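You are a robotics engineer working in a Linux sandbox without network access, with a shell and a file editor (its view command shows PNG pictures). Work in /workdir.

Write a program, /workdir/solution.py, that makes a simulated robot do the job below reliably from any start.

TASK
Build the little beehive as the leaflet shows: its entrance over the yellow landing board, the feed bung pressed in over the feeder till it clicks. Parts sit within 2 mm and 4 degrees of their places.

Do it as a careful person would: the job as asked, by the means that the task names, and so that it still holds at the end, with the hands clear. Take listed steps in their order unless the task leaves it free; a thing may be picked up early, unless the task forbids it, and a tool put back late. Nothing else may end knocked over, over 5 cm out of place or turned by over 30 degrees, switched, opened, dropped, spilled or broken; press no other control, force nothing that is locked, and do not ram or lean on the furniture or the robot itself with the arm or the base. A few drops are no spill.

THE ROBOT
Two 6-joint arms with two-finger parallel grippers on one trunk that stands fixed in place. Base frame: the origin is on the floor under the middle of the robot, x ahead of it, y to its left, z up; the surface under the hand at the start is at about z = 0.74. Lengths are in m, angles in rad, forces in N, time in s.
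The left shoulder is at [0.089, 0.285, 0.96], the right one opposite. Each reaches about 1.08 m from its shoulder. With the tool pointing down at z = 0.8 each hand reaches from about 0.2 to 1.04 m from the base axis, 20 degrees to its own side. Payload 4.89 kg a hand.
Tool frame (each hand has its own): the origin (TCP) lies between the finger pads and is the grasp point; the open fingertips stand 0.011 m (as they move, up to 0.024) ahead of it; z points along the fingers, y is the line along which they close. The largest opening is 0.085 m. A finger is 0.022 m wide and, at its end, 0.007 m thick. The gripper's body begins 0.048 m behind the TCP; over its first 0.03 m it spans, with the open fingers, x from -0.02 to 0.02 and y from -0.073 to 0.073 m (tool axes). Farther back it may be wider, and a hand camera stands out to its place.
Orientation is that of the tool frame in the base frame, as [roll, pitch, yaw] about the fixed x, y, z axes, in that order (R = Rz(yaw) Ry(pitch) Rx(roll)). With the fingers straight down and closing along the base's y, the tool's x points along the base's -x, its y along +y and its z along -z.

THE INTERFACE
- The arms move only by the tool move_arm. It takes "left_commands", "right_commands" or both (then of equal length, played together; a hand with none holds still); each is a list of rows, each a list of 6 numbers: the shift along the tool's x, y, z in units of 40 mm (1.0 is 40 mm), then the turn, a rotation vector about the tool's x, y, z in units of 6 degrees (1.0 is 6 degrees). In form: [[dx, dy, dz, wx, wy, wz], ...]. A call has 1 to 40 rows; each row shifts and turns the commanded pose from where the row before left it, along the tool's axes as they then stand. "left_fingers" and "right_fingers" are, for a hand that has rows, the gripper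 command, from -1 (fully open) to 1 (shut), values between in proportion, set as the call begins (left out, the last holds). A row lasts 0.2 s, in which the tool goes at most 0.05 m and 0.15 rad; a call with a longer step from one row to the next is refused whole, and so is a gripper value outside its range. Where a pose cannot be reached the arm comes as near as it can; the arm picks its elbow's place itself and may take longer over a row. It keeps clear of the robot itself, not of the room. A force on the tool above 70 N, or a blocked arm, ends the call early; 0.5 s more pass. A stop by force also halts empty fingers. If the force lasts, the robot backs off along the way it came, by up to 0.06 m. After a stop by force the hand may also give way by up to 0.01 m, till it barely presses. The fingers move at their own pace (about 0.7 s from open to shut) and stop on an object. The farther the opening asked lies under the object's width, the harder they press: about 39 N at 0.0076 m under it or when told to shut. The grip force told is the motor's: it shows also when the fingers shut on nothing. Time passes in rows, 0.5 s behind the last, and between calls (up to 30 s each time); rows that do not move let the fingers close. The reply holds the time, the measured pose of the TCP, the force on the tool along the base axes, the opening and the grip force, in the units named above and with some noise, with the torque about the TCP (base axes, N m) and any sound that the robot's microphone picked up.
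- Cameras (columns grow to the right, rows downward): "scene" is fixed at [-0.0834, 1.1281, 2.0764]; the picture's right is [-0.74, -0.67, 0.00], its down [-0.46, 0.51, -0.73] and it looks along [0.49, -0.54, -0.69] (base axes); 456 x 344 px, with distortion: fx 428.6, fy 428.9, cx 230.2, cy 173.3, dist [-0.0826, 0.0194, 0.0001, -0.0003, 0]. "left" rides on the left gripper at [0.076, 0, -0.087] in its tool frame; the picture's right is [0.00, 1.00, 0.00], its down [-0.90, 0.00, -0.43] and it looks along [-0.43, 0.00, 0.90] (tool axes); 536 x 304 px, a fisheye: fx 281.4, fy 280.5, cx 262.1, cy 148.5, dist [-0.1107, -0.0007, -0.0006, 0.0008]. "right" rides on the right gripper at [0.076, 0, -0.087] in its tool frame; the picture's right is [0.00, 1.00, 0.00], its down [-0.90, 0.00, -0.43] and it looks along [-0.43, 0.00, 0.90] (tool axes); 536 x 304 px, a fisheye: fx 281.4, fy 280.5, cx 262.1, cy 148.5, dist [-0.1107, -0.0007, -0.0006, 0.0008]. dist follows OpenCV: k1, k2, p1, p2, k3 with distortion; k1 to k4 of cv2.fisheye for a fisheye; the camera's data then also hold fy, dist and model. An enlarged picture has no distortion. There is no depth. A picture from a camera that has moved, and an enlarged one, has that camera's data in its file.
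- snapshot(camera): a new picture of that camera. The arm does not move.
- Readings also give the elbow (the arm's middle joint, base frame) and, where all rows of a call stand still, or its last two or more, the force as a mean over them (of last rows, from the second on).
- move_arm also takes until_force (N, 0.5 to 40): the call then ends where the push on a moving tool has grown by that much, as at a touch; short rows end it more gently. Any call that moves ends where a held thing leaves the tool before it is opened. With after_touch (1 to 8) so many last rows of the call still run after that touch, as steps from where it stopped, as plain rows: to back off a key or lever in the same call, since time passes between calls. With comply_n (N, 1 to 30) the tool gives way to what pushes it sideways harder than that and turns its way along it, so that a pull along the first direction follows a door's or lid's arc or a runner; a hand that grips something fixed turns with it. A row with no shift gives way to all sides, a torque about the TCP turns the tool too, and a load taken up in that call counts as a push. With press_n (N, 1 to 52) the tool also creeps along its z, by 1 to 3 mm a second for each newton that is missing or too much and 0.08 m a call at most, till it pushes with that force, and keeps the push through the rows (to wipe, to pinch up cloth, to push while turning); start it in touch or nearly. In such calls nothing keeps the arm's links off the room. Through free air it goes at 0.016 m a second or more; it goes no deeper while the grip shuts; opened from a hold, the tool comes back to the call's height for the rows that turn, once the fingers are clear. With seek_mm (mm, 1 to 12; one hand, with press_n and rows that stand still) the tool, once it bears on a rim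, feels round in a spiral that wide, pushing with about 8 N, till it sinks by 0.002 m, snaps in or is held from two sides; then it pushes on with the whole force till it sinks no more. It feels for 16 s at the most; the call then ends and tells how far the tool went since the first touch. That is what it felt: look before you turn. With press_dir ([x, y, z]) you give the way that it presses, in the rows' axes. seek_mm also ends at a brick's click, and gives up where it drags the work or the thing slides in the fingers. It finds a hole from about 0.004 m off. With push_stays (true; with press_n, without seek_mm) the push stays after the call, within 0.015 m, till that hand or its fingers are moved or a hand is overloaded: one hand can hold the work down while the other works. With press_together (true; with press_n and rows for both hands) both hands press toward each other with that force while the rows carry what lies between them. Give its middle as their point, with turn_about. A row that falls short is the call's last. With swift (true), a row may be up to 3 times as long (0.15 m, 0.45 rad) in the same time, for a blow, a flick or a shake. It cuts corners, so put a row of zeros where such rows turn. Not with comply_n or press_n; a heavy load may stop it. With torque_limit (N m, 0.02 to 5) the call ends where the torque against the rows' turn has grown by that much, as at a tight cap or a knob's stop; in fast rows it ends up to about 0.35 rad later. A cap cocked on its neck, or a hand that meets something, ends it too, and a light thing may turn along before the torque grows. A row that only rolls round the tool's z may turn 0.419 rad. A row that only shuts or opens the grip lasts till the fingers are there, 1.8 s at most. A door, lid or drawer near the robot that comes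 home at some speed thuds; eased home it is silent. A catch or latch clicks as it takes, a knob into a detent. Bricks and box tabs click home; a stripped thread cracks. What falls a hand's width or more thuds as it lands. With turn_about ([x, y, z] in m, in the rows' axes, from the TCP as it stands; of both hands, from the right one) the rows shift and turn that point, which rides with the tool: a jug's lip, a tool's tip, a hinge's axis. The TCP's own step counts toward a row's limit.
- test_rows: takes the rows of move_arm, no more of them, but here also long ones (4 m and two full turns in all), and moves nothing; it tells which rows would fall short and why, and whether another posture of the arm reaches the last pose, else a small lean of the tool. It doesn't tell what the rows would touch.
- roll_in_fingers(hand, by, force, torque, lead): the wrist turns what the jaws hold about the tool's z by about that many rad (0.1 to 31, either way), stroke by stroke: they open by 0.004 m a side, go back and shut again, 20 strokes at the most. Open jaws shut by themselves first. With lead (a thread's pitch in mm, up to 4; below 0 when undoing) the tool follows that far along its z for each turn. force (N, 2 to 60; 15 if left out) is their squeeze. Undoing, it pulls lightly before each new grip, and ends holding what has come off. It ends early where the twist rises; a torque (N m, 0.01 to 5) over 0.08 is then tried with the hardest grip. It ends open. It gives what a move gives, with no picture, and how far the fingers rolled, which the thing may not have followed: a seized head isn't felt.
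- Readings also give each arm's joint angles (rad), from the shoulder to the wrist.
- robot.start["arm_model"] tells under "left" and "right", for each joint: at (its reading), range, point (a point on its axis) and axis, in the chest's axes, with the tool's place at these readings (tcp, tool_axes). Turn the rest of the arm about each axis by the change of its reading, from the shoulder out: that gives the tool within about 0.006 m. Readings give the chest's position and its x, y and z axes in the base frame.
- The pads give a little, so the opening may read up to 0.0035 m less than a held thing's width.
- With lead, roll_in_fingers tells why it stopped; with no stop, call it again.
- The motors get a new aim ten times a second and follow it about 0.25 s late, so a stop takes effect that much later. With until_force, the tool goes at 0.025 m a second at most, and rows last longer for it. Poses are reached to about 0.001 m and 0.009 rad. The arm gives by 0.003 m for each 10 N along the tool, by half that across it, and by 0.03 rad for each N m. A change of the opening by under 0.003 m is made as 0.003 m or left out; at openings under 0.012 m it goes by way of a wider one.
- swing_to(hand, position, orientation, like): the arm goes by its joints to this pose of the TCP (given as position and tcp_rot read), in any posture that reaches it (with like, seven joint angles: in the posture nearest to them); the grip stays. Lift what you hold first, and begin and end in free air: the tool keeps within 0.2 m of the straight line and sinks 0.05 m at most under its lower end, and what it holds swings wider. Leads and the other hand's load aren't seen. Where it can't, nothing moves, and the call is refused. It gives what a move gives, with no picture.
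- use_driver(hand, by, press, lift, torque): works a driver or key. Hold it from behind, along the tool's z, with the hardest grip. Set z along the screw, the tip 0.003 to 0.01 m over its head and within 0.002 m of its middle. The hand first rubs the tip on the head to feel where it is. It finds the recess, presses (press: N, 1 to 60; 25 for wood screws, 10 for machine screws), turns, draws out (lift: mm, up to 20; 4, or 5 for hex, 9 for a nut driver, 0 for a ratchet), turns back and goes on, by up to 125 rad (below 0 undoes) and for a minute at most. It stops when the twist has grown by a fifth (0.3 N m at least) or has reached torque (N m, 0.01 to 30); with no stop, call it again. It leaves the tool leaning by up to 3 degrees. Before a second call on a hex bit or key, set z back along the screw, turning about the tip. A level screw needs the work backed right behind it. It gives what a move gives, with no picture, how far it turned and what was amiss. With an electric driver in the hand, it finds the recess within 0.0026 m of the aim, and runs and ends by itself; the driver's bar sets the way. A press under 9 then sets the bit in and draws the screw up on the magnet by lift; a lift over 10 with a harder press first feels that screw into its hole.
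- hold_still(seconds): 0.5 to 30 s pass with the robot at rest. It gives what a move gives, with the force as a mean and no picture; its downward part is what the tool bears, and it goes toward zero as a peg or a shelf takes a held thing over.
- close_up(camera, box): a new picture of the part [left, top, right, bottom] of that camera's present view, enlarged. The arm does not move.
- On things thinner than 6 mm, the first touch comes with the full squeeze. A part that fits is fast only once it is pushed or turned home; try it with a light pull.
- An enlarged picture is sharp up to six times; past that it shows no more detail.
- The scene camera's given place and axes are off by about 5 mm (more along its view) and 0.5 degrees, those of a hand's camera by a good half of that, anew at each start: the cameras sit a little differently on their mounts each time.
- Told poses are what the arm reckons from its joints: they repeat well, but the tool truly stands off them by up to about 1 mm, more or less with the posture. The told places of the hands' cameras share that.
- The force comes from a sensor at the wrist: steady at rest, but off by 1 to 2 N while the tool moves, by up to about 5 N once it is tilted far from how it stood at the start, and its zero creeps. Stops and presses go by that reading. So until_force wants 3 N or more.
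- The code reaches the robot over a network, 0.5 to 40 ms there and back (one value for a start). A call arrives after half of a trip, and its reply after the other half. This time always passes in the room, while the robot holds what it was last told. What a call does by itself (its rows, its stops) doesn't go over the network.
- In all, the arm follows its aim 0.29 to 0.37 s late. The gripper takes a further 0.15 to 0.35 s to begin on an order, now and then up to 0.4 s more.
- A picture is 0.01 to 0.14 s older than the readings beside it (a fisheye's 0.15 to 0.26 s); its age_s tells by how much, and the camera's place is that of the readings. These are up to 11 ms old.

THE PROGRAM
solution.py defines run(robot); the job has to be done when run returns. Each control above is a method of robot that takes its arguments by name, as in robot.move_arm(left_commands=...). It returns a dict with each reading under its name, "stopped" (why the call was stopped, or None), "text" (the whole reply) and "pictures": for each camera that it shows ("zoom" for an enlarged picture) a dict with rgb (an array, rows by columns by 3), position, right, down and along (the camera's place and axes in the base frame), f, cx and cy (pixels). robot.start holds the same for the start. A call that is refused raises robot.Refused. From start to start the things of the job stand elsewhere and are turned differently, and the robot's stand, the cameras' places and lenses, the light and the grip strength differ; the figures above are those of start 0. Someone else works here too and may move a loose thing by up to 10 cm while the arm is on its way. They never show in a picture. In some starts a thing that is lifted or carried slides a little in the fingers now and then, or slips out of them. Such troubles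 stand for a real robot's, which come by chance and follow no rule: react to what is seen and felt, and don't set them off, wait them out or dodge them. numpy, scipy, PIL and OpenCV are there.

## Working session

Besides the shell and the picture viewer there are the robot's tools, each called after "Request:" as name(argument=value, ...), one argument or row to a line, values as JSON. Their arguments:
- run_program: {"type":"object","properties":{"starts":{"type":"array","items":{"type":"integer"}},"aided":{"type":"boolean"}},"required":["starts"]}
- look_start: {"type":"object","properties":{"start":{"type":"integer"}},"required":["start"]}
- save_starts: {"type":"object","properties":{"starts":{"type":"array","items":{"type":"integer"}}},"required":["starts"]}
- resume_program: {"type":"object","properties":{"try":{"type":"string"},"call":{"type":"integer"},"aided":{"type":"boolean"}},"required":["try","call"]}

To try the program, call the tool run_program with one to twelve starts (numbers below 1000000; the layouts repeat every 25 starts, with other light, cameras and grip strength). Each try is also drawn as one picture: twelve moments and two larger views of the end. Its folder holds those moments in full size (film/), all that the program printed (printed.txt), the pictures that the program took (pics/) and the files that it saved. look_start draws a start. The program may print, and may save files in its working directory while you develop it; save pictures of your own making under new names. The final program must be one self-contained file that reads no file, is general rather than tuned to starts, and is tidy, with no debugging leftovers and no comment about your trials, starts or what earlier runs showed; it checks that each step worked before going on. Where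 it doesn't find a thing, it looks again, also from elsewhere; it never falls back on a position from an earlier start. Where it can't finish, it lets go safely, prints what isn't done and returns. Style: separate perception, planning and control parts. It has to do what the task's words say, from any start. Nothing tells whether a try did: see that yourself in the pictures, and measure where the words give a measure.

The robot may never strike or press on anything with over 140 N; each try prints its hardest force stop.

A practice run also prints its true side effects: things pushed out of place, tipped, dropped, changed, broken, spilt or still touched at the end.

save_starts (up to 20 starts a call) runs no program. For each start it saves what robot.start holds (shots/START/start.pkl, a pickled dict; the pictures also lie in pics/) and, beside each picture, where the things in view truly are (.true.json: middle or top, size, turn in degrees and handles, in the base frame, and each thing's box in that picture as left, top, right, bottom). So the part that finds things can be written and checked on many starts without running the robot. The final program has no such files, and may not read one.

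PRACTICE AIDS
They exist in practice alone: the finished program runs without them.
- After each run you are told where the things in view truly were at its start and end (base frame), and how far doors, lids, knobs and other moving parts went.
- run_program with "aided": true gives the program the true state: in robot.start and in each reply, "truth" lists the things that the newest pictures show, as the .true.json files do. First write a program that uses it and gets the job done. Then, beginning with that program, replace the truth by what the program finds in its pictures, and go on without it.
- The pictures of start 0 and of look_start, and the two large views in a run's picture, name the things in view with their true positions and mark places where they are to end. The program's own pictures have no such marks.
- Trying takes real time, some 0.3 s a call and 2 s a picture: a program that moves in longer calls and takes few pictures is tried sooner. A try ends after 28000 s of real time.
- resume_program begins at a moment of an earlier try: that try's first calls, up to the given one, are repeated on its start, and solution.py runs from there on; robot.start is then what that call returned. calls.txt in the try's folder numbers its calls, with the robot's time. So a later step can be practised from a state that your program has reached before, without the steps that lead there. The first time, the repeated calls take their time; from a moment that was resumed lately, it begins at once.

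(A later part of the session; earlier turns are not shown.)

View /tmp/a.png

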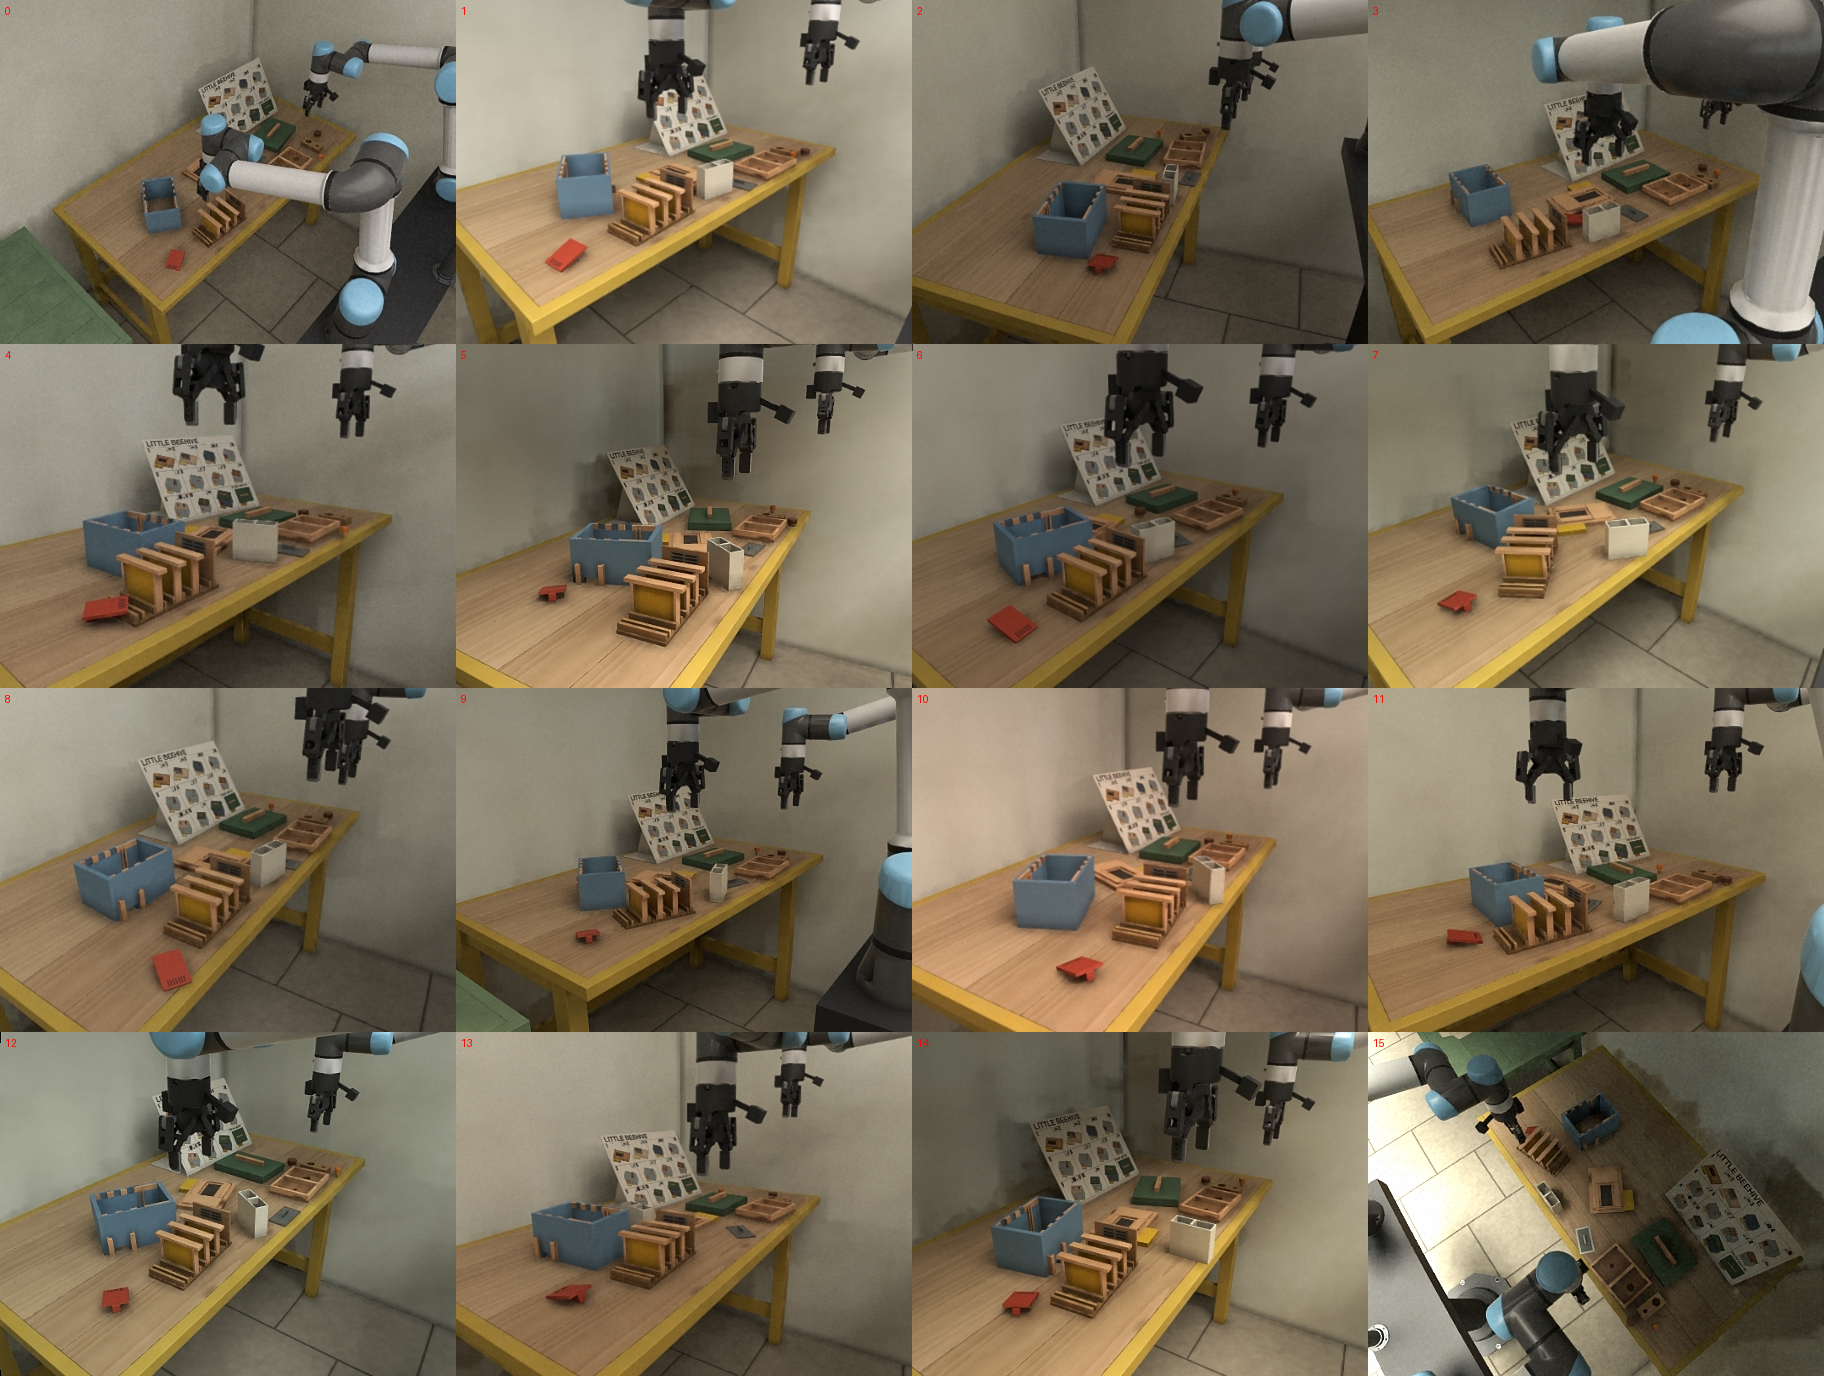

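```bash
mkdir -p /workdir/dev; cd /workdir; cat > dev/base.py <<'E'
import numpy as np, cv2, pickle, json, os
from scipy.spatial.transform import Rotation as Rot
def rpy(r): return Rot.from_euler('xyz', r).as_matrix()
def Rz(a): return Rot.from_rotvec([0,0,a]).as_matrix()
def Ry(a): return Rot.from_rotvec([0,a,0]).as_matrix()
def Rx(a): return Rot.from_rotvec([a,0,0]).as_matrix()
DOWN=np.diag([-1.,1,-1])
class Bot:
    def __init__(s, robot):
        s.r=robot; s.last=robot.start; s.n=0
    def pose(s,h): return np.array(s.last[h+'_position']), rpy(s.last[h+'_tcp_rot'])
    def rows(s,p0,R0,p1,R1,step=0.04,astep=0.14):
        rv=Rot.from_matrix(R0.T@R1).as_rotvec()
        n=max(1,int(np.ceil(max(np.linalg.norm(p1-p0)/step,np.linalg.norm(rv)/astep))))
        out=[];R=R0
        for i in range(n):
            out.append(list(R.T@(p1-p0)/n/0.04)+list(rv/n/np.radians(6)))
            R=R@Rot.from_rotvec(rv/n).as_matrix()
        return [[float(v) for v in r] for r in out]
    def go(s,h,p,R=None,grip=None,step=0.04,**kw):
        p0,R0=s.pose(h)
        if R is None: R=R0
        rows=s.rows(p0,R0,np.array(p,float),R,step)
        for i in range(0,len(rows),40):
            a={h+'_commands':rows[i:i+40]}
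            if grip is not None: a[h+'_fingers']=grip
            s.last=s.r.move_arm(**a,**kw)
        return s.last
    def save(s,name,pic):
        cv2.imwrite(name+'.png',pic['rgb'][:,:,::-1])
        pickle.dump(pic,open(name+'.pkl','wb'))
E
cat dev/base.py > solution.py; cat >> solution.py <<'E'
def run(robot):
    b=Bot(robot)
    print(os.getcwd(), os.path.exists('/workdir/dev/base.py'))
    r=b.go('right',[0.85,-0.16,1.05],Ry(np.radians(-35))@DOWN)
    print(r['text']); print(r.keys(), r['pictures'].keys())
    r=robot.snapshot(camera='right'); print(r['text'])
    b.save('full',r['pictures']['right'])
    r=robot.close_up(camera='right',box=[130,40,400,230]); print(r['text']); print({k:v for k,v in r['pictures']['zoom'].items() if k!='rgb'}, r['pictures']['zoom']['rgb'].shape)
    b.save('z',r['pictures']['zoom'])
    r=robot.close_up(camera='scene',box=[195,55,285,135]); 
    b.save('zs',r['pictures']['zoom'])
E
```

```text
(no output)
```

Request:
run_program(
  starts=[0],
  aided=true,
)

```text
start 0: the program ran to its end; ended at 2 s after 4 calls; force stops 0; side effects: none; picture: runs/003_start0/film.png
truly, at the start (base frame, m): hive floor middle [0.947, 0.124, 0.75], turned -86.0 degrees; mesh screen middle [0.851, -0.079, 0.749], turned -163.0 degrees; hive body middle [0.916, 0.444, 0.795], turned 144.0 degrees; entrance slide middle [0.696, 0.568, 0.745], turned 27.0 degrees; division board middle [0.685, 0.244, 0.796], turned -94.0 degrees; wax frame middle [0.694, 0.381, 0.788], turned -94.0 degrees; wax frame middle [0.691, 0.335, 0.788], turned -94.0 degrees; wax frame middle [0.688, 0.29, 0.788], turned -94.0 degrees; fondant feeder middle [0.682, 0.034, 0.788], turned 93.0 degrees; crown board middle [0.693,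 -0.131, 0.755], turned -89.0 degrees; cell plug middle [0.611, -0.269, 0.757], turned -145.0 degrees; hive roof middle [0.883, -0.262, 0.764], turned -79.0 degrees; feed bung middle [0.722, -0.414, 0.753], turned -74.0 degrees; frame rack middle [0.691, 0.331, 0.751], turned -94.0 degrees; bung block middle [0.695, -0.325, 0.752], turned -90.0 degrees
truly, at the end (base frame, m): hive floor middle [0.947, 0.124, 0.75], turned -86.0 degrees; mesh screen middle [0.851, -0.079, 0.749], turned -163.0 degrees; hive body middle [0.916, 0.444, 0.795], turned 144.0 degrees; entrance slide middle [0.696, 0.568, 0.745], turned 27.0 degrees; division board middle [0.685, 0.244, 0.796], turned -94.0 degrees; wax frame middle [0.694, 0.381, 0.788], turned -94.0 degrees; wax frame middle [0.691, 0.335, 0.788], turned -94.0 degrees; wax frame middle [0.688, 0.29, 0.788], turned -94.0 degrees; fondant feeder middle [0.682, 0.034, 0.788], turned 93.0 degrees; crown board middle [0.693, -0.131, 0.755], turned -89.0 degrees; cell plug middle [0.611, -0.269, 0.757], turned -145.0 degrees; hive roof middle [0.883, -0.262, 0.764], turned -79.0 degrees; feed bung middle [0.722, -0.414, 0.753], turned -74.0 degrees; frame rack middle [0.691, 0.331, 0.751], turned -94.0 degrees; beehive leaflet middle [1.1, -0.243, 0.873], turned -92.0 degrees; bung block middle [0.695, -0.325, 0.752], turned -90.0 degrees
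/workdir/runs/003_start0 True
clock: 1.9
left_position: [0.6354, 0.4049, 1.0338]
left_tcp_rot: [-3.14, 0.0, 3.141]
left_force: [0.1, -0.6, -0.5]
left_ft_torque: [0.09, 0.01, -0.01]
left_opening: 0.0851
left_grasp_force: 0.1
left_joint angles: [-0.209, 0.192, 0.0, 1.641, 1.831, 1.571, -0.208]
left_elbow: [0.141, 0.4299, 1.377]
right_position: [0.8495, -0.1592, 1.0503]
right_tcp_rot: [-3.142, 0.609, 3.14]
right_force: [3.5, 3.2, -0.2]
right_ft_torque: [-0.42, 0.36, -0.26]
right_opening: 0.0851
right_grasp_force: 0.1
right_joint angles: [0.188, 0.581, 0.0, 1.307, 2.489, 1.679, 0.157]
right_elbow: [0.2881, -0.3692, 1.3149]
right joints allow a turn about the tool's z of: [2.793, -3.142]
chest position: [0.0002, 0.0001, 0.9602]
chest axes: [[1.0, 0.0001, -0.0001], [-0.0001, 1.0, -0.0001], [0.0001, 0.0001, 1.0]]
dict_keys(['stopped', 'text', 'clock', 'left_position', 'left_tcp_rot', 'left_force', 'left_ft_torque', 'left_opening', 'left_grasp_force', 'left_joint angles', 'left_elbow', 'right_position', 'right_tcp_rot', 'right_force', 'right_ft_torque', 'right_opening', 'right_grasp_force', 'right_joint angles', 'right_elbow', "right joints allow a turn about the tool's z of", 'chest position', 'chest axes', 'truth', 'pictures']) dict_keys([])
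taken
1.62 times; it has an f, cx and cy of its own
{'position': array([ 0.7371, -0.1583,  1.0786]), 'right': array([ 0.0023,  1.    , -0.0013]), 'down': array([ 4.922e-01, -1.000e-04,  8.705e-01]), 'along': array([ 0.8705, -0.0026, -0.4922]), 'f': 456.3, 'cx': 260.5, 'cy': 298.2, 'age_s': 0.225} (536, 536, 3)
```

```bash
cd /workdir/runs/003_start0; ls . pics film; cat calls.txt; python3 -c "
from PIL import Image
W=Image.new('RGB',(1700,1100))
a=Image.open('z.png');W.paste(a.resize((1072,1072),Image.LANCZOS),(0,0))
b=Image.open('zs.png');print(b.size);W.paste(b,(1080,0));W.paste(Image.open('full.png'),(1080,600));W.save('/tmp/a.png')"
```

```text
.:
calls.txt
film
film.png
full.pkl
full.png
pics
printed.txt
solution.py
z.pkl
z.png
zs.pkl
zs.png

film:
00_0s.png
01_0s.png
02_0s.png
03_0s.png
04_0s.png
05_0s.png
06_2s.png
07_2s.png
08_2s.png
09_2s.png
10_2s.png
11_2s.png

pics:
000_left.json
000_left.png
000_right.json
000_right.png
000_scene.json
000_scene.png
002_right.json
002_right.png
003_zoom.json
003_zoom.png
004_zoom.json
004_zoom.png
1 1.9 s move_arm
2 1.9 s snapshot
3 2.0 s close_up
4 2.0 s close_up
(456, 347)
```

View /tmp/a.png

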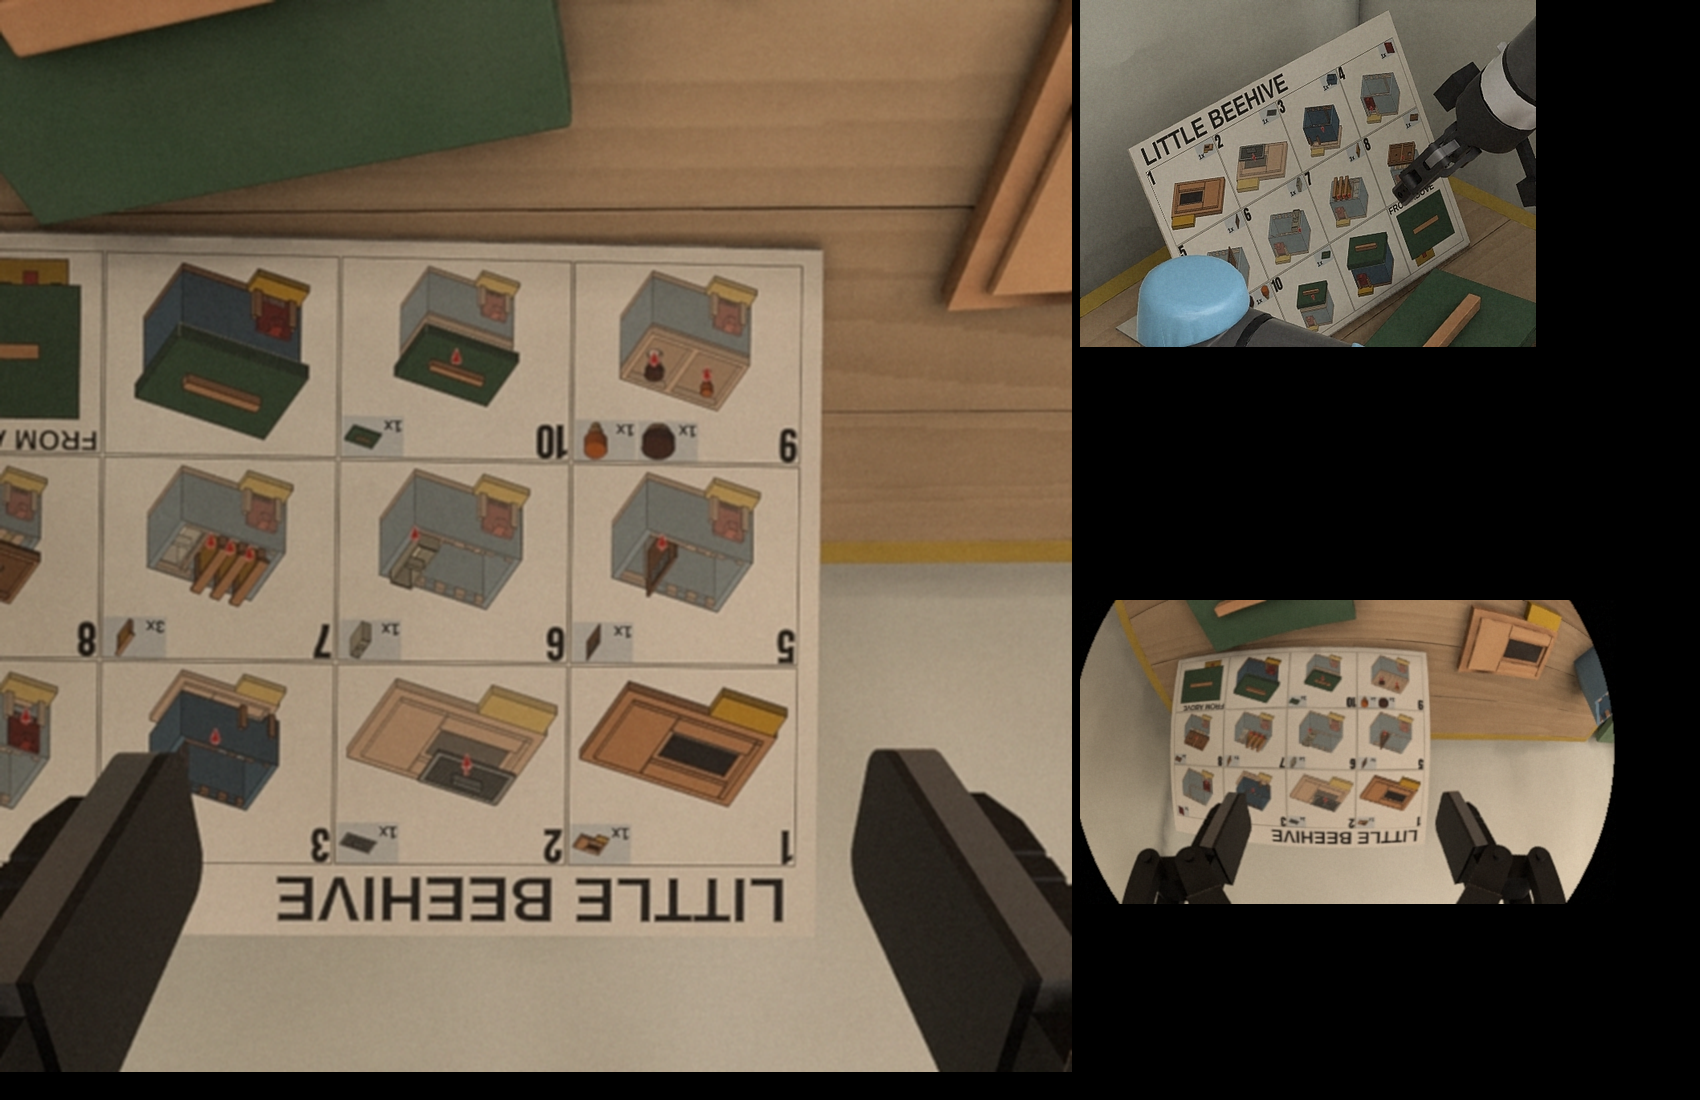

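```bash
cd /workdir; cat >> dev/base.py <<'E'
def project(pic,P):
    P=np.atleast_2d(P)-np.array(pic['position'])
    x,y,z=P@np.array(pic['right']),P@np.array(pic['down']),P@np.array(pic['along'])
    m=pic.get('model'); fy=pic.get('fy',pic['f'])
    if m=='fisheye':
        r=np.hypot(x,y)+1e-12; t=np.arctan2(r,z); k=pic['dist']
        s=t*(1+k[0]*t**2+k[1]*t**4+k[2]*t**6+k[3]*t**8)/r
        a,b=x*s,y*s
    else:
        a,b=x/z,y/z
        if m=='radial':
            k=pic['dist']; r2=a*a+b*b; s=1+k[0]*r2+k[1]*r2*r2+k[4]*r2**3
            a,b=a*s+2*k[2]*a*b+k[3]*(r2+2*a*a),b*s+k[2]*(r2+2*b*b)+2*k[3]*a*b
    return np.stack([pic['f']*a+pic['cx'],fy*b+pic['cy']],1)
E
cat dev/base.py > solution.py; cat >> solution.py <<'E'
def run(robot):
    b=Bot(robot)
    r=b.go('right',[0.88,-0.243,1.10],Ry(np.radians(-28))@DOWN)
    r=robot.snapshot(camera='right')
    b.save('full',r['pictures']['right'])
    print([t for t in r['truth'] if 'leaf' in t['name']])
    pic=r['pictures']['right']
    c=np.array([1.1,-0.243,0.873]); u=np.array([-0.035,-1,0]); v=np.array([0.5,-0.017,0.866])
    for i in range(3):
        for j in range(4):
            p=c+u*(j-1.5)*0.1+v*((1-i)*0.09-0.012)
            q=project(pic,p)[0]; print(q)
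            r=robot.close_up(camera='right',box=[int(q[0]-42),int(q[1]-42),int(q[0]+42),int(q[1]+42)])
            b.save(f'p{i*4+j}',r['pictures']['zoom'])
    print(r['text'])
E
```

```text
(no output)
```

Request:
run_program(
  starts=[0],
  aided=true,
)

```text
start 0: the program ran to its end; ended at 3 s after 14 calls; force stops 0; side effects: none; picture: runs/004_start0/film.png
truly, at the start (base frame, m): hive floor middle [0.947, 0.124, 0.75], turned -86.0 degrees; mesh screen middle [0.851, -0.079, 0.749], turned -163.0 degrees; hive body middle [0.916, 0.444, 0.795], turned 144.0 degrees; entrance slide middle [0.696, 0.568, 0.745], turned 27.0 degrees; division board middle [0.685, 0.244, 0.796], turned -94.0 degrees; wax frame middle [0.694, 0.381, 0.788], turned -94.0 degrees; wax frame middle [0.691, 0.335, 0.788], turned -94.0 degrees; wax frame middle [0.688, 0.29, 0.788], turned -94.0 degrees; fondant feeder middle [0.682, 0.034, 0.788], turned 93.0 degrees; crown board middle [0.693, -0.131, 0.755], turned -89.0 degrees; cell plug middle [0.611, -0.269, 0.757], turned -145.0 degrees; hive roof middle [0.883, -0.262, 0.764], turned -79.0 degrees; feed bung middle [0.722, -0.414, 0.753], turned -74.0 degrees; frame rack middle [0.691, 0.331, 0.751], turned -94.0 degrees; bung block middle [0.695, -0.325, 0.752], turned -90.0 degrees
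truly, at the end (base frame, m): hive floor middle [0.947, 0.124, 0.75], turned -86.0 degrees; mesh screen middle [0.851, -0.079, 0.749], turned -163.0 degrees; hive body middle [0.916, 0.444, 0.795], turned 144.0 degrees; entrance slide middle [0.696, 0.568, 0.745], turned 27.0 degrees; division board middle [0.685, 0.244, 0.796], turned -94.0 degrees; wax frame middle [0.694, 0.381, 0.788], turned -94.0 degrees; wax frame middle [0.691, 0.335, 0.788], turned -94.0 degrees; wax frame middle [0.688, 0.29, 0.788], turned -94.0 degrees; fondant feeder middle [0.682, 0.034, 0.788], turned 93.0 degrees; crown board middle [0.693, -0.131, 0.755], turned -89.0 degrees; cell plug middle [0.611, -0.269, 0.757], turned -145.0 degrees; hive roof middle [0.883, -0.262, 0.764], turned -79.0 degrees; feed bung middle [0.722, -0.414, 0.753], turned -74.0 degrees; frame rack middle [0.691, 0.331, 0.751], turned -94.0 degrees; beehive leaflet middle [1.1, -0.243, 0.873], turned -92.0 degrees; bung block middle [0.695, -0.325, 0.752], turned -90.0 degrees
[{'name': 'beehive leaflet', 'centre': [1.1, -0.243, 0.873], 'size': [0.42, 0.193, 0.265], 'yaw': -92.0, 'tilt': 0, 'foot_top_z': [0.74, 1.005]}]
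[355.37689591 187.24589098]
[293.82947159 187.88391409]
[227.04849396 186.65706586]
[164.30773622 183.67731641]
[354.82481376 131.26583101]
[294.30245858 128.945443  ]
[228.76792093 127.40256963]
[167.01643992 126.87276649]
[351.35661198  79.39739681]
[293.61212933  74.82351863]
[231.54726549  73.09246239]
[172.65915052  74.49788741]
4.70 times; it has an f, cx and cy of its own
```

```bash
cd /workdir/runs/; cd $(ls -d 0*|tail -1); python3 -c "
from PIL import Image
W=Image.new('RGB',(536*4,536*3))
for k in range(12):
    W.paste(Image.open(f'p{k}.png').rotate(180),((k%4)*536,(k//4)*536))
W.save('/tmp/a.png')"
```

```text
(no output)
```

View /tmp/a.png

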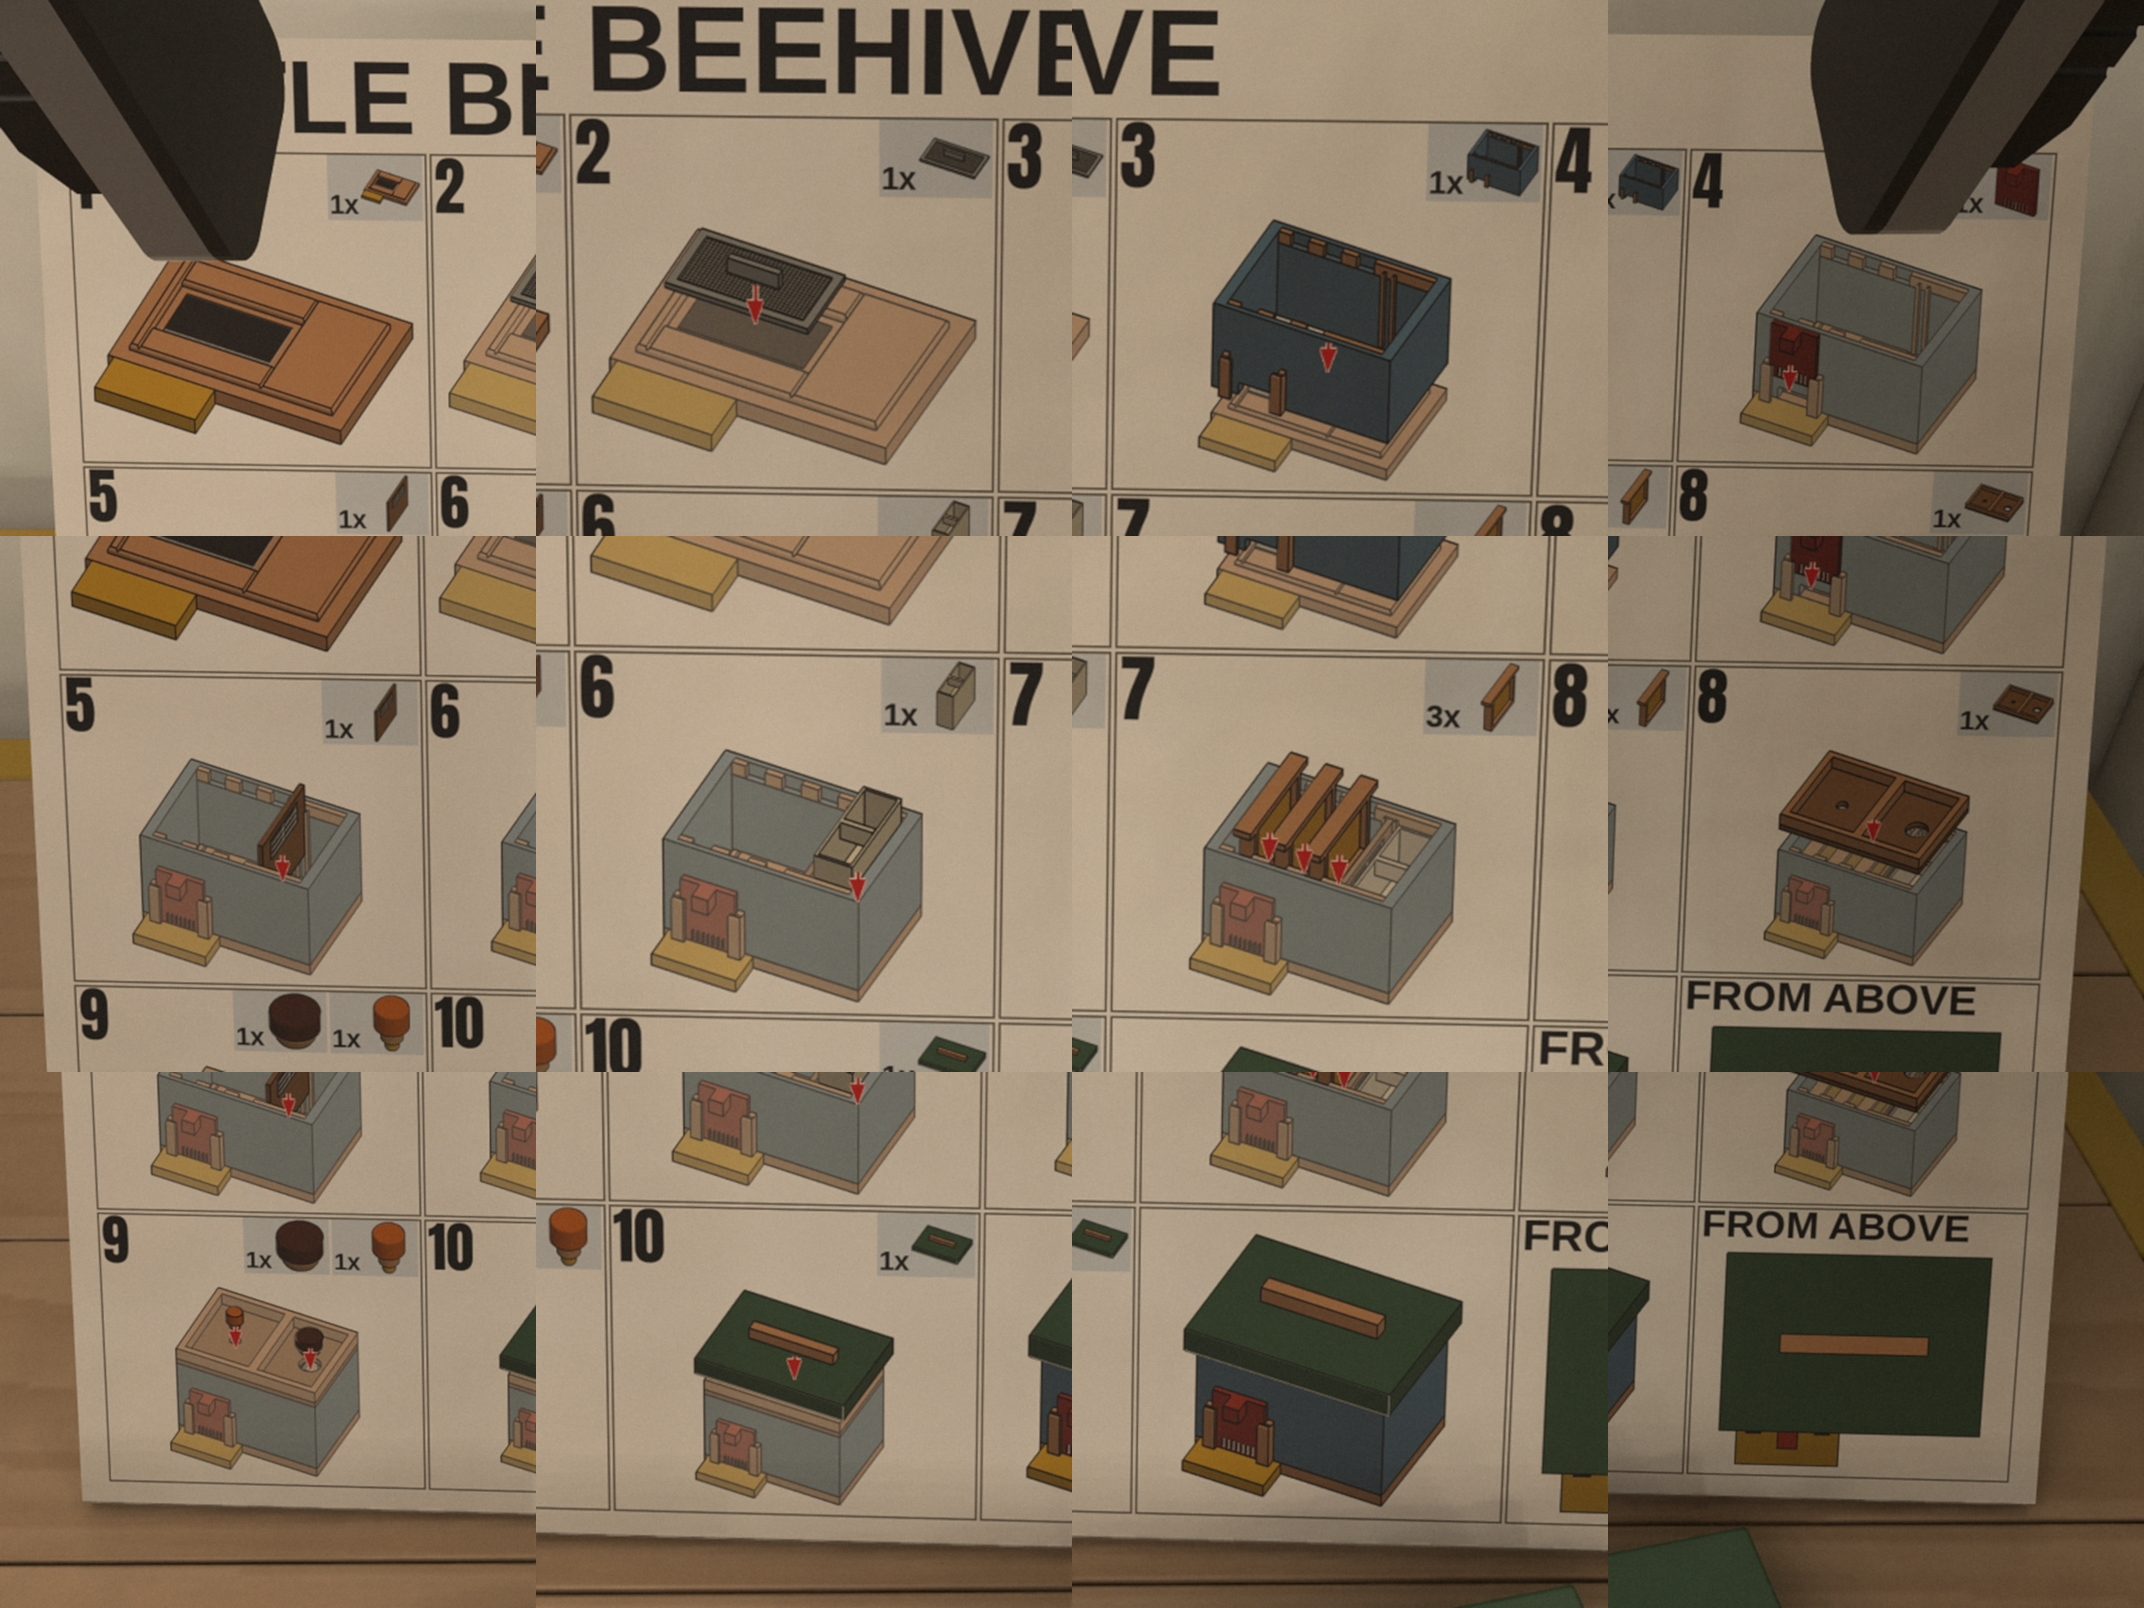

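```bash
cd /workdir; cat >> dev/base.py <<'E'
def ik(h,p,R):
    s=1 if h=='left' else -1
    z=R[:,2]; W=np.array(p)-0.242*z-np.array([0.06,s*0.42,0.9602])
    rho=np.hypot(W[0],W[1])
    phi=np.arctan2(W[1],W[0])+s*np.arcsin(min(1,0.134/rho))
    e=np.array([np.cos(phi),np.sin(phi),0]); a=np.array([-e[1],e[0],0])
    u=np.cross(z,a); u/=np.linalg.norm(u)
    r,hh=(W-0.1*u)@e,(W-0.1*u)[2]
    d=np.hypot(r,hh)
    c=(d*d-0.425**2-0.392**2)/(2*0.425*0.392)
    q4=np.arccos(np.clip(c,-1,1))
    q2=np.arctan2(r,hh)-np.arctan2(0.392*np.sin(q4),0.425+0.392*np.cos(q4))
    q5=q2+q4+np.arctan2(u[2],u@e)
    q6=np.arccos(-s*(z@a))
    x=R[:,0]; q7=-s*np.arctan2(np.cross(-u,x)@z,-u@x)
    return d,np.array([-s*phi,q2,0,q4,q5,q6,q7])
CAMP=np.array([0.076,0,-0.087]); CAMA=np.radians(25.5)
def view_pose(target,dist,az,tilt,roll=0.):
    """tool pose such that camera looks at target; az = heading the camera looks to, tilt from straight down"""
    Rc=Rz(az)@Ry(-tilt)@DOWN@Rz(roll)
    R=Rc@Ry(CAMA)
    cam=np.array(target)-dist*Rc[:,2]
    return cam-R@CAMP,R
def zoom_box(pic,pts,pad=4):
    q=project(pic,pts); H,W=pic['rgb'].shape[:2]
    lo=q.min(0)-pad; hi=q.max(0)+pad
    return [int(max(0,lo[0])),int(max(0,lo[1])),int(min(W,hi[0]+1)),int(min(H,hi[1]+1))]
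def corners(t):
    c=np.array(t['centre']); s=np.array(t['size'])/2; R=Rz(np.radians(t['yaw']))
    if t['tilt']>10: s=np.array([0.04,0.04,0.02])
    return np.array([c+R@(s*[i,j,k]) for i in(-1,1) for j in(-1,1) for k in(-1,1)])
def truth_all(start):
    d={}
    for c in ('scene','left','right'):
        for t in json.load(open(f'/workdir/shots/{start}/pics/000_{c}.true.json'))['things']: d[(t['name'],tuple(t['centre']))]=t
    return list(d.values())
E
python3 - <<'E'
import sys; sys.path.insert(0,'/workdir/dev')
from base import *
print(ik('left',[0.6354, 0.4048, 1.0338],rpy([-3.14, 0.0, 3.141])))
print(ik('right',[0.6577, -0.2188, 1.0326],rpy([3.14, 0.0, -3.142])))
print(ik('right',[0.8495, -0.1592, 1.0503],rpy([-3.142, 0.609, 3.14])),[0.188, 0.581, 0.0, 1.307, 2.489, 1.679, 0.157])
print(view_pose([0.7,0,0.74],0.25,0,0))
for s in range(0,25,3):
    st=pickle.load(open(f'/workdir/shots/{s}/start.pkl','rb')); print(s,st['left_position'],st['left_tcp_rot'],st['right_position'],st['chest position'],st['pictures']['left']['f'],st['pictures']['left']['rgb'].shape,st['pictures']['scene']['rgb'].shape, st['pictures']['left']['dist'])
    R=rpy(st['left_tcp_rot']); p=st['pictures']['left']; print('    ',R.T@(p['position']-st['left_position']),R.T@p['along'])
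E
```

```text
(np.float64(0.5576897469701265), array([-0.20921928,  0.19213716,  0.        ,  1.64069461,  1.83250006,
        1.5692386 , -0.20981219]))
(np.float64(0.6043391662553076), array([0.10997793, 0.32157807, 0.        , 1.47781478, 1.7995683 ,
       1.56921337, 0.11038541]))
(np.float64(0.6489027478200147), array([0.18893557, 0.58231758, 0.        , 1.30729614, 2.4901368 ,
       1.67893999, 0.15688693])) [0.188, 0.581, 0.0, 1.307, 2.489, 1.679, 0.157]
(array([0.73114202, 0.        , 0.87875624]), array([[-0.90258528,  0.        , -0.4305111 ],
       [ 0.        ,  1.        ,  0.        ],
       [ 0.4305111 ,  0.        , -0.90258528]]))
0 [0.6354, 0.4048, 1.0338] [-3.14, 0.0, 3.141] [0.6577, -0.2188, 1.0326] [0.0001, 0.0, 0.9602] 281.4 (304, 536, 3) (344, 456, 3) [-0.1107 -0.0007 -0.0006  0.0008]
     [ 0.07660034  0.00041588 -0.08710077] [-4.31001169e-01 -4.07353618e-04  9.02401793e-01]
3 [0.526, 0.1937, 1.0678] [-3.141, -0.002, 3.14] [0.6745, -0.4165, 0.9807] [-0.0001, 0.0, 0.9601] 281.4 (304, 536, 3) (344, 456, 3) [-0.1107 -0.0007 -0.0006  0.0008]
     [ 0.07637479  0.00022705 -0.08704757] [-0.43040576  0.00111756  0.90264049]
6 [0.5914, 0.3116, 1.0625] [-3.14, 0.0, -3.141] [0.5424, -0.142, 1.028] [-0.0001, 0.0, 0.9601] 281.4 (304, 536, 3) (344, 456, 3) [-0.1107 -0.0007 -0.0006  0.0008]
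     [ 7.56999867e-02 -9.41747824e-05 -8.72999607e-02] [-4.29798798e-01 -7.16553848e-04  9.03002286e-01]
9 [0.599, 0.3441, 1.0626] [-3.142, 0.0, 3.14] [0.5409, -0.1462, 1.0137] [0.0, -0.0, 0.96] 281.4 (304, 536, 3) (344, 456, 3) [-0.1107 -0.0007 -0.0006  0.0008]
     [ 7.59000630e-02  1.45973899e-05 -8.71000013e-02] [-4.31100568e-01 -3.80955095e-04  9.02299920e-01]
12 [0.7069, 0.3557, 1.0396] [3.141, 0.0, 3.14] [0.6643, -0.1691, 0.9819] [0.0, 0.0001, 0.9601] 281.4 (304, 536, 3) (344, 456, 3) [-0.1107 -0.0007 -0.0006  0.0008]
     [ 0.07630118  0.0007301  -0.08709958] [-0.43230296 -0.00204589  0.90169895]
15 [0.7028, 0.2411, 1.0122] [3.141, -0.002, -3.141] [0.5804, -0.2584, 1.0257] [-0.0001, 0.0001, 0.9599] 281.4 (304, 536, 3) (344, 456, 3) [-0.1107 -0.0007 -0.0006  0.0008]
     [ 0.07637473 -0.00040319 -0.08714768] [-4.30506481e-01 -8.90240552e-05  9.02640899e-01]
18 [0.6189, 0.235, 1.083] [-3.141, 0.0, 3.14] [0.5925, -0.195, 1.0088] [-0.0001, 0.0, 0.9601] 281.4 (304, 536, 3) (344, 456, 3) [-0.1107 -0.0007 -0.0006  0.0008]
     [ 0.07650038  0.00012678 -0.08670009] [-4.30000888e-01  3.19889563e-04  9.02799969e-01]
21 [0.6643, 0.4122, 1.0583] [-3.142, 0.0, -3.141] [0.6058, -0.1379, 1.0779] [-0.0001, -0.0, 0.9599] 281.4 (304, 536, 3) (344, 456, 3) [-0.1107 -0.0007 -0.0006  0.0008]
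     [ 0.07660028 -0.00041908 -0.08720018] [-0.43009933 -0.00162265  0.90279941]
24 [0.6123, 0.3128, 1.0408] [3.142, 0.0, -3.141] [0.5373, -0.1613, 0.9847] [0.0001, 0.0, 0.9601] 281.4 (304, 536, 3) (344, 456, 3) [-0.1107 -0.0007 -0.0006  0.0008]
     [ 7.53999868e-02  9.36914156e-06 -8.67000110e-02] [-4.29699865e-01  1.31706126e-05  9.03000070e-01]
```

```bash
cd /workdir; cat dev/base.py > solution.py; cat >> solution.py <<'E'
def run(robot):
    b=Bot(robot); start=int(os.getcwd().split('start')[-1])
    T=truth_all(start)
    home={h:b.pose(h)[0] for h in('left','right')}
    for h in ('left','right'):
        s=1 if h=='left' else -1
        o='right' if h=='left' else 'left'
        b.go(o,[0.55,-s*0.55,1.1],DOWN)
        for k,t in enumerate(T):
            if (t['centre'][1]>0)!=(s>0) or t['name'] in('bung block',): continue
            if t['name']=='wax frame' and T[k-1]['name']=='wax frame': continue
            c=np.array(t['centre'])
            for vi,(az,tilt) in enumerate([(0,5),(0,50),(70,45),(-70,45),(140,25),(-140,25)]):
                for dist in (0.26,0.3,0.34,0.38):
                    p,R=view_pose(c,dist,np.radians(az),np.radians(tilt))
                    if p[2]>0.90: break
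                d,q=ik(h,p,R)
                if d>0.80 or abs(q[6])>3.0 or p[0]>1.0 or not 0.4<q[5]<2.7: print('skip',t['name'],vi); continue
                p0,R0=b.pose(h)
                y0=np.arctan2(-R0[1,0],-R0[0,0])
                if abs(y0-np.radians(az))>2.5: b.go(h,[p0[0]-0.03,p0[1],1.0],DOWN)
                b.go(h,p,R)
                pic=robot.snapshot(camera=h)['pictures'][h]
                r=robot.close_up(camera=h,box=zoom_box(pic,corners(t)))
                z=r['pictures']['zoom']; z['truth']=t; z['tool']=b.pose(h); z['hand']=h
                b.save(t['name'].replace(' ','_')+f'_{vi}',z)
E
```

```text
(no output)
```

Request:
run_program(
  starts=[4],
)

```text
start 4: the program ran to its end; ended at 318 s after 218 calls; force stops 0; side effects: none; picture: runs/005_start4/film.png
truly, at the start (base frame, m): hive floor middle [0.888, 0.104, 0.75], turned 109.0 degrees; mesh screen middle [0.657, 0.024, 0.749], turned -169.0 degrees; hive body middle [0.874, 0.337, 0.795], turned 5.0 degrees; entrance slide middle [0.702, 0.533, 0.755], turned 142.0 degrees; division board middle [0.695, 0.325, 0.796], turned -89.0 degrees; wax frame middle [0.693, 0.463, 0.788], turned -89.0 degrees; wax frame middle [0.694, 0.417, 0.788], turned -89.0 degrees; wax frame middle [0.694, 0.371, 0.788], turned -89.0 degrees; fondant feeder middle [0.688, 0.125, 0.788], turned -65.0 degrees; crown board middle [0.703, -0.15, 0.755], turned -88.0 degrees; cell plug middle [0.593, -0.178, 0.757], turned 129.0 degrees; hive roof middle [0.877, -0.147, 0.764], turned -92.0 degrees; feed bung middle [0.808, -0.315, 0.753], turned -146.0 degrees; frame rack middle [0.694, 0.413, 0.751], turned -89.0 degrees; bung block middle [0.695, -0.325, 0.752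], turned -90.0 degrees
truly, at the end (base frame, m): hive floor middle [0.888, 0.104, 0.75], turned 109.0 degrees; mesh screen middle [0.657, 0.024, 0.749], turned -169.0 degrees; hive body middle [0.874, 0.337, 0.795], turned 5.0 degrees; entrance slide middle [0.702, 0.533, 0.755], turned 142.0 degrees; division board middle [0.695, 0.325, 0.796], turned -89.0 degrees; wax frame middle [0.693, 0.463, 0.788], turned -89.0 degrees; wax frame middle [0.694, 0.417, 0.788], turned -89.0 degrees; wax frame middle [0.694, 0.371, 0.788], turned -89.0 degrees; fondant feeder middle [0.688, 0.125, 0.788], turned -65.0 degrees; crown board middle [0.703, -0.15, 0.755], turned -88.0 degrees; cell plug middle [0.593, -0.178, 0.757], turned 129.0 degrees; hive roof middle [0.877, -0.147, 0.764], turned -92.0 degrees; feed bung middle [0.808, -0.315, 0.753], turned -146.0 degrees; bung block middle [0.695, -0.325, 0.752], turned -90.0 degrees; beehive leaflet middle [1.146, -0.164, 0.873], turned -96.0 degrees; frame rack middle [0.694, 0.413, 0.751], turned -89.0 degrees
skip hive floor 0
skip hive floor 2
skip hive floor 4
skip hive floor 5
skip hive body 0
skip hive roof 0
skip hive roof 5
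```

```bash
cd /workdir; cat > dev/mont.py <<'E'
import sys
from PIL import Image, ImageDraw
def mont(files,cols,size=None,out='/tmp/a.png'):
    ims=[Image.open(f).convert('RGB') for f in files]
    w=size or max(i.width for i in ims)
    ims=[i.resize((w,int(i.height*w/i.width)),Image.LANCZOS) if size else i for i in ims]
    h=max(i.height for i in ims)
    W=Image.new('RGB',(w*cols,h*((len(ims)+cols-1)//cols)))
    for k,(i,f) in enumerate(zip(ims,files)):
        ImageDraw.Draw(i).text((4,4),f.split('/')[-1],fill=(255,255,0)); W.paste(i,((k%cols)*w,(k//cols)*h))
    W.save(out)
if __name__=='__main__':
    mont(sys.argv[3:],int(sys.argv[1]),int(sys.argv[2]) or None)
E
cd runs; cd $(ls -d 0*|tail -1); pwd; ls *.png | tr '\n' ' '; python3 ../../dev/mont.py 3 600 hive_floor*.png hive_body*.png
```

```text
/workdir/runs/005_start4
cell_plug_0.png cell_plug_1.png cell_plug_2.png cell_plug_3.png cell_plug_4.png cell_plug_5.png crown_board_0.png crown_board_1.png crown_board_2.png crown_board_3.png crown_board_4.png crown_board_5.png division_board_0.png division_board_1.png division_board_2.png division_board_3.png division_board_4.png division_board_5.png entrance_slide_0.png entrance_slide_1.png entrance_slide_2.png entrance_slide_3.png entrance_slide_4.png entrance_slide_5.png feed_bung_0.png feed_bung_1.png feed_bung_2.png feed_bung_3.png feed_bung_4.png feed_bung_5.png film.png fondant_feeder_0.png fondant_feeder_1.png fondant_feeder_2.png fondant_feeder_3.png fondant_feeder_4.png fondant_feeder_5.png frame_rack_0.png frame_rack_1.png frame_rack_2.png frame_rack_3.png frame_rack_4.png frame_rack_5.png hive_body_1.png hive_body_2.png hive_body_3.png hive_body_4.png hive_body_5.png hive_floor_1.png hive_floor_3.png hive_roof_1.png hive_roof_2.png hive_roof_3.png hive_roof_4.png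 mesh_screen_0.png mesh_screen_1.png mesh_screen_2.png mesh_screen_3.png mesh_screen_4.png mesh_screen_5.png wax_frame_0.png wax_frame_1.png wax_frame_2.png wax_frame_3.png wax_frame_4.png wax_frame_5.png 
```

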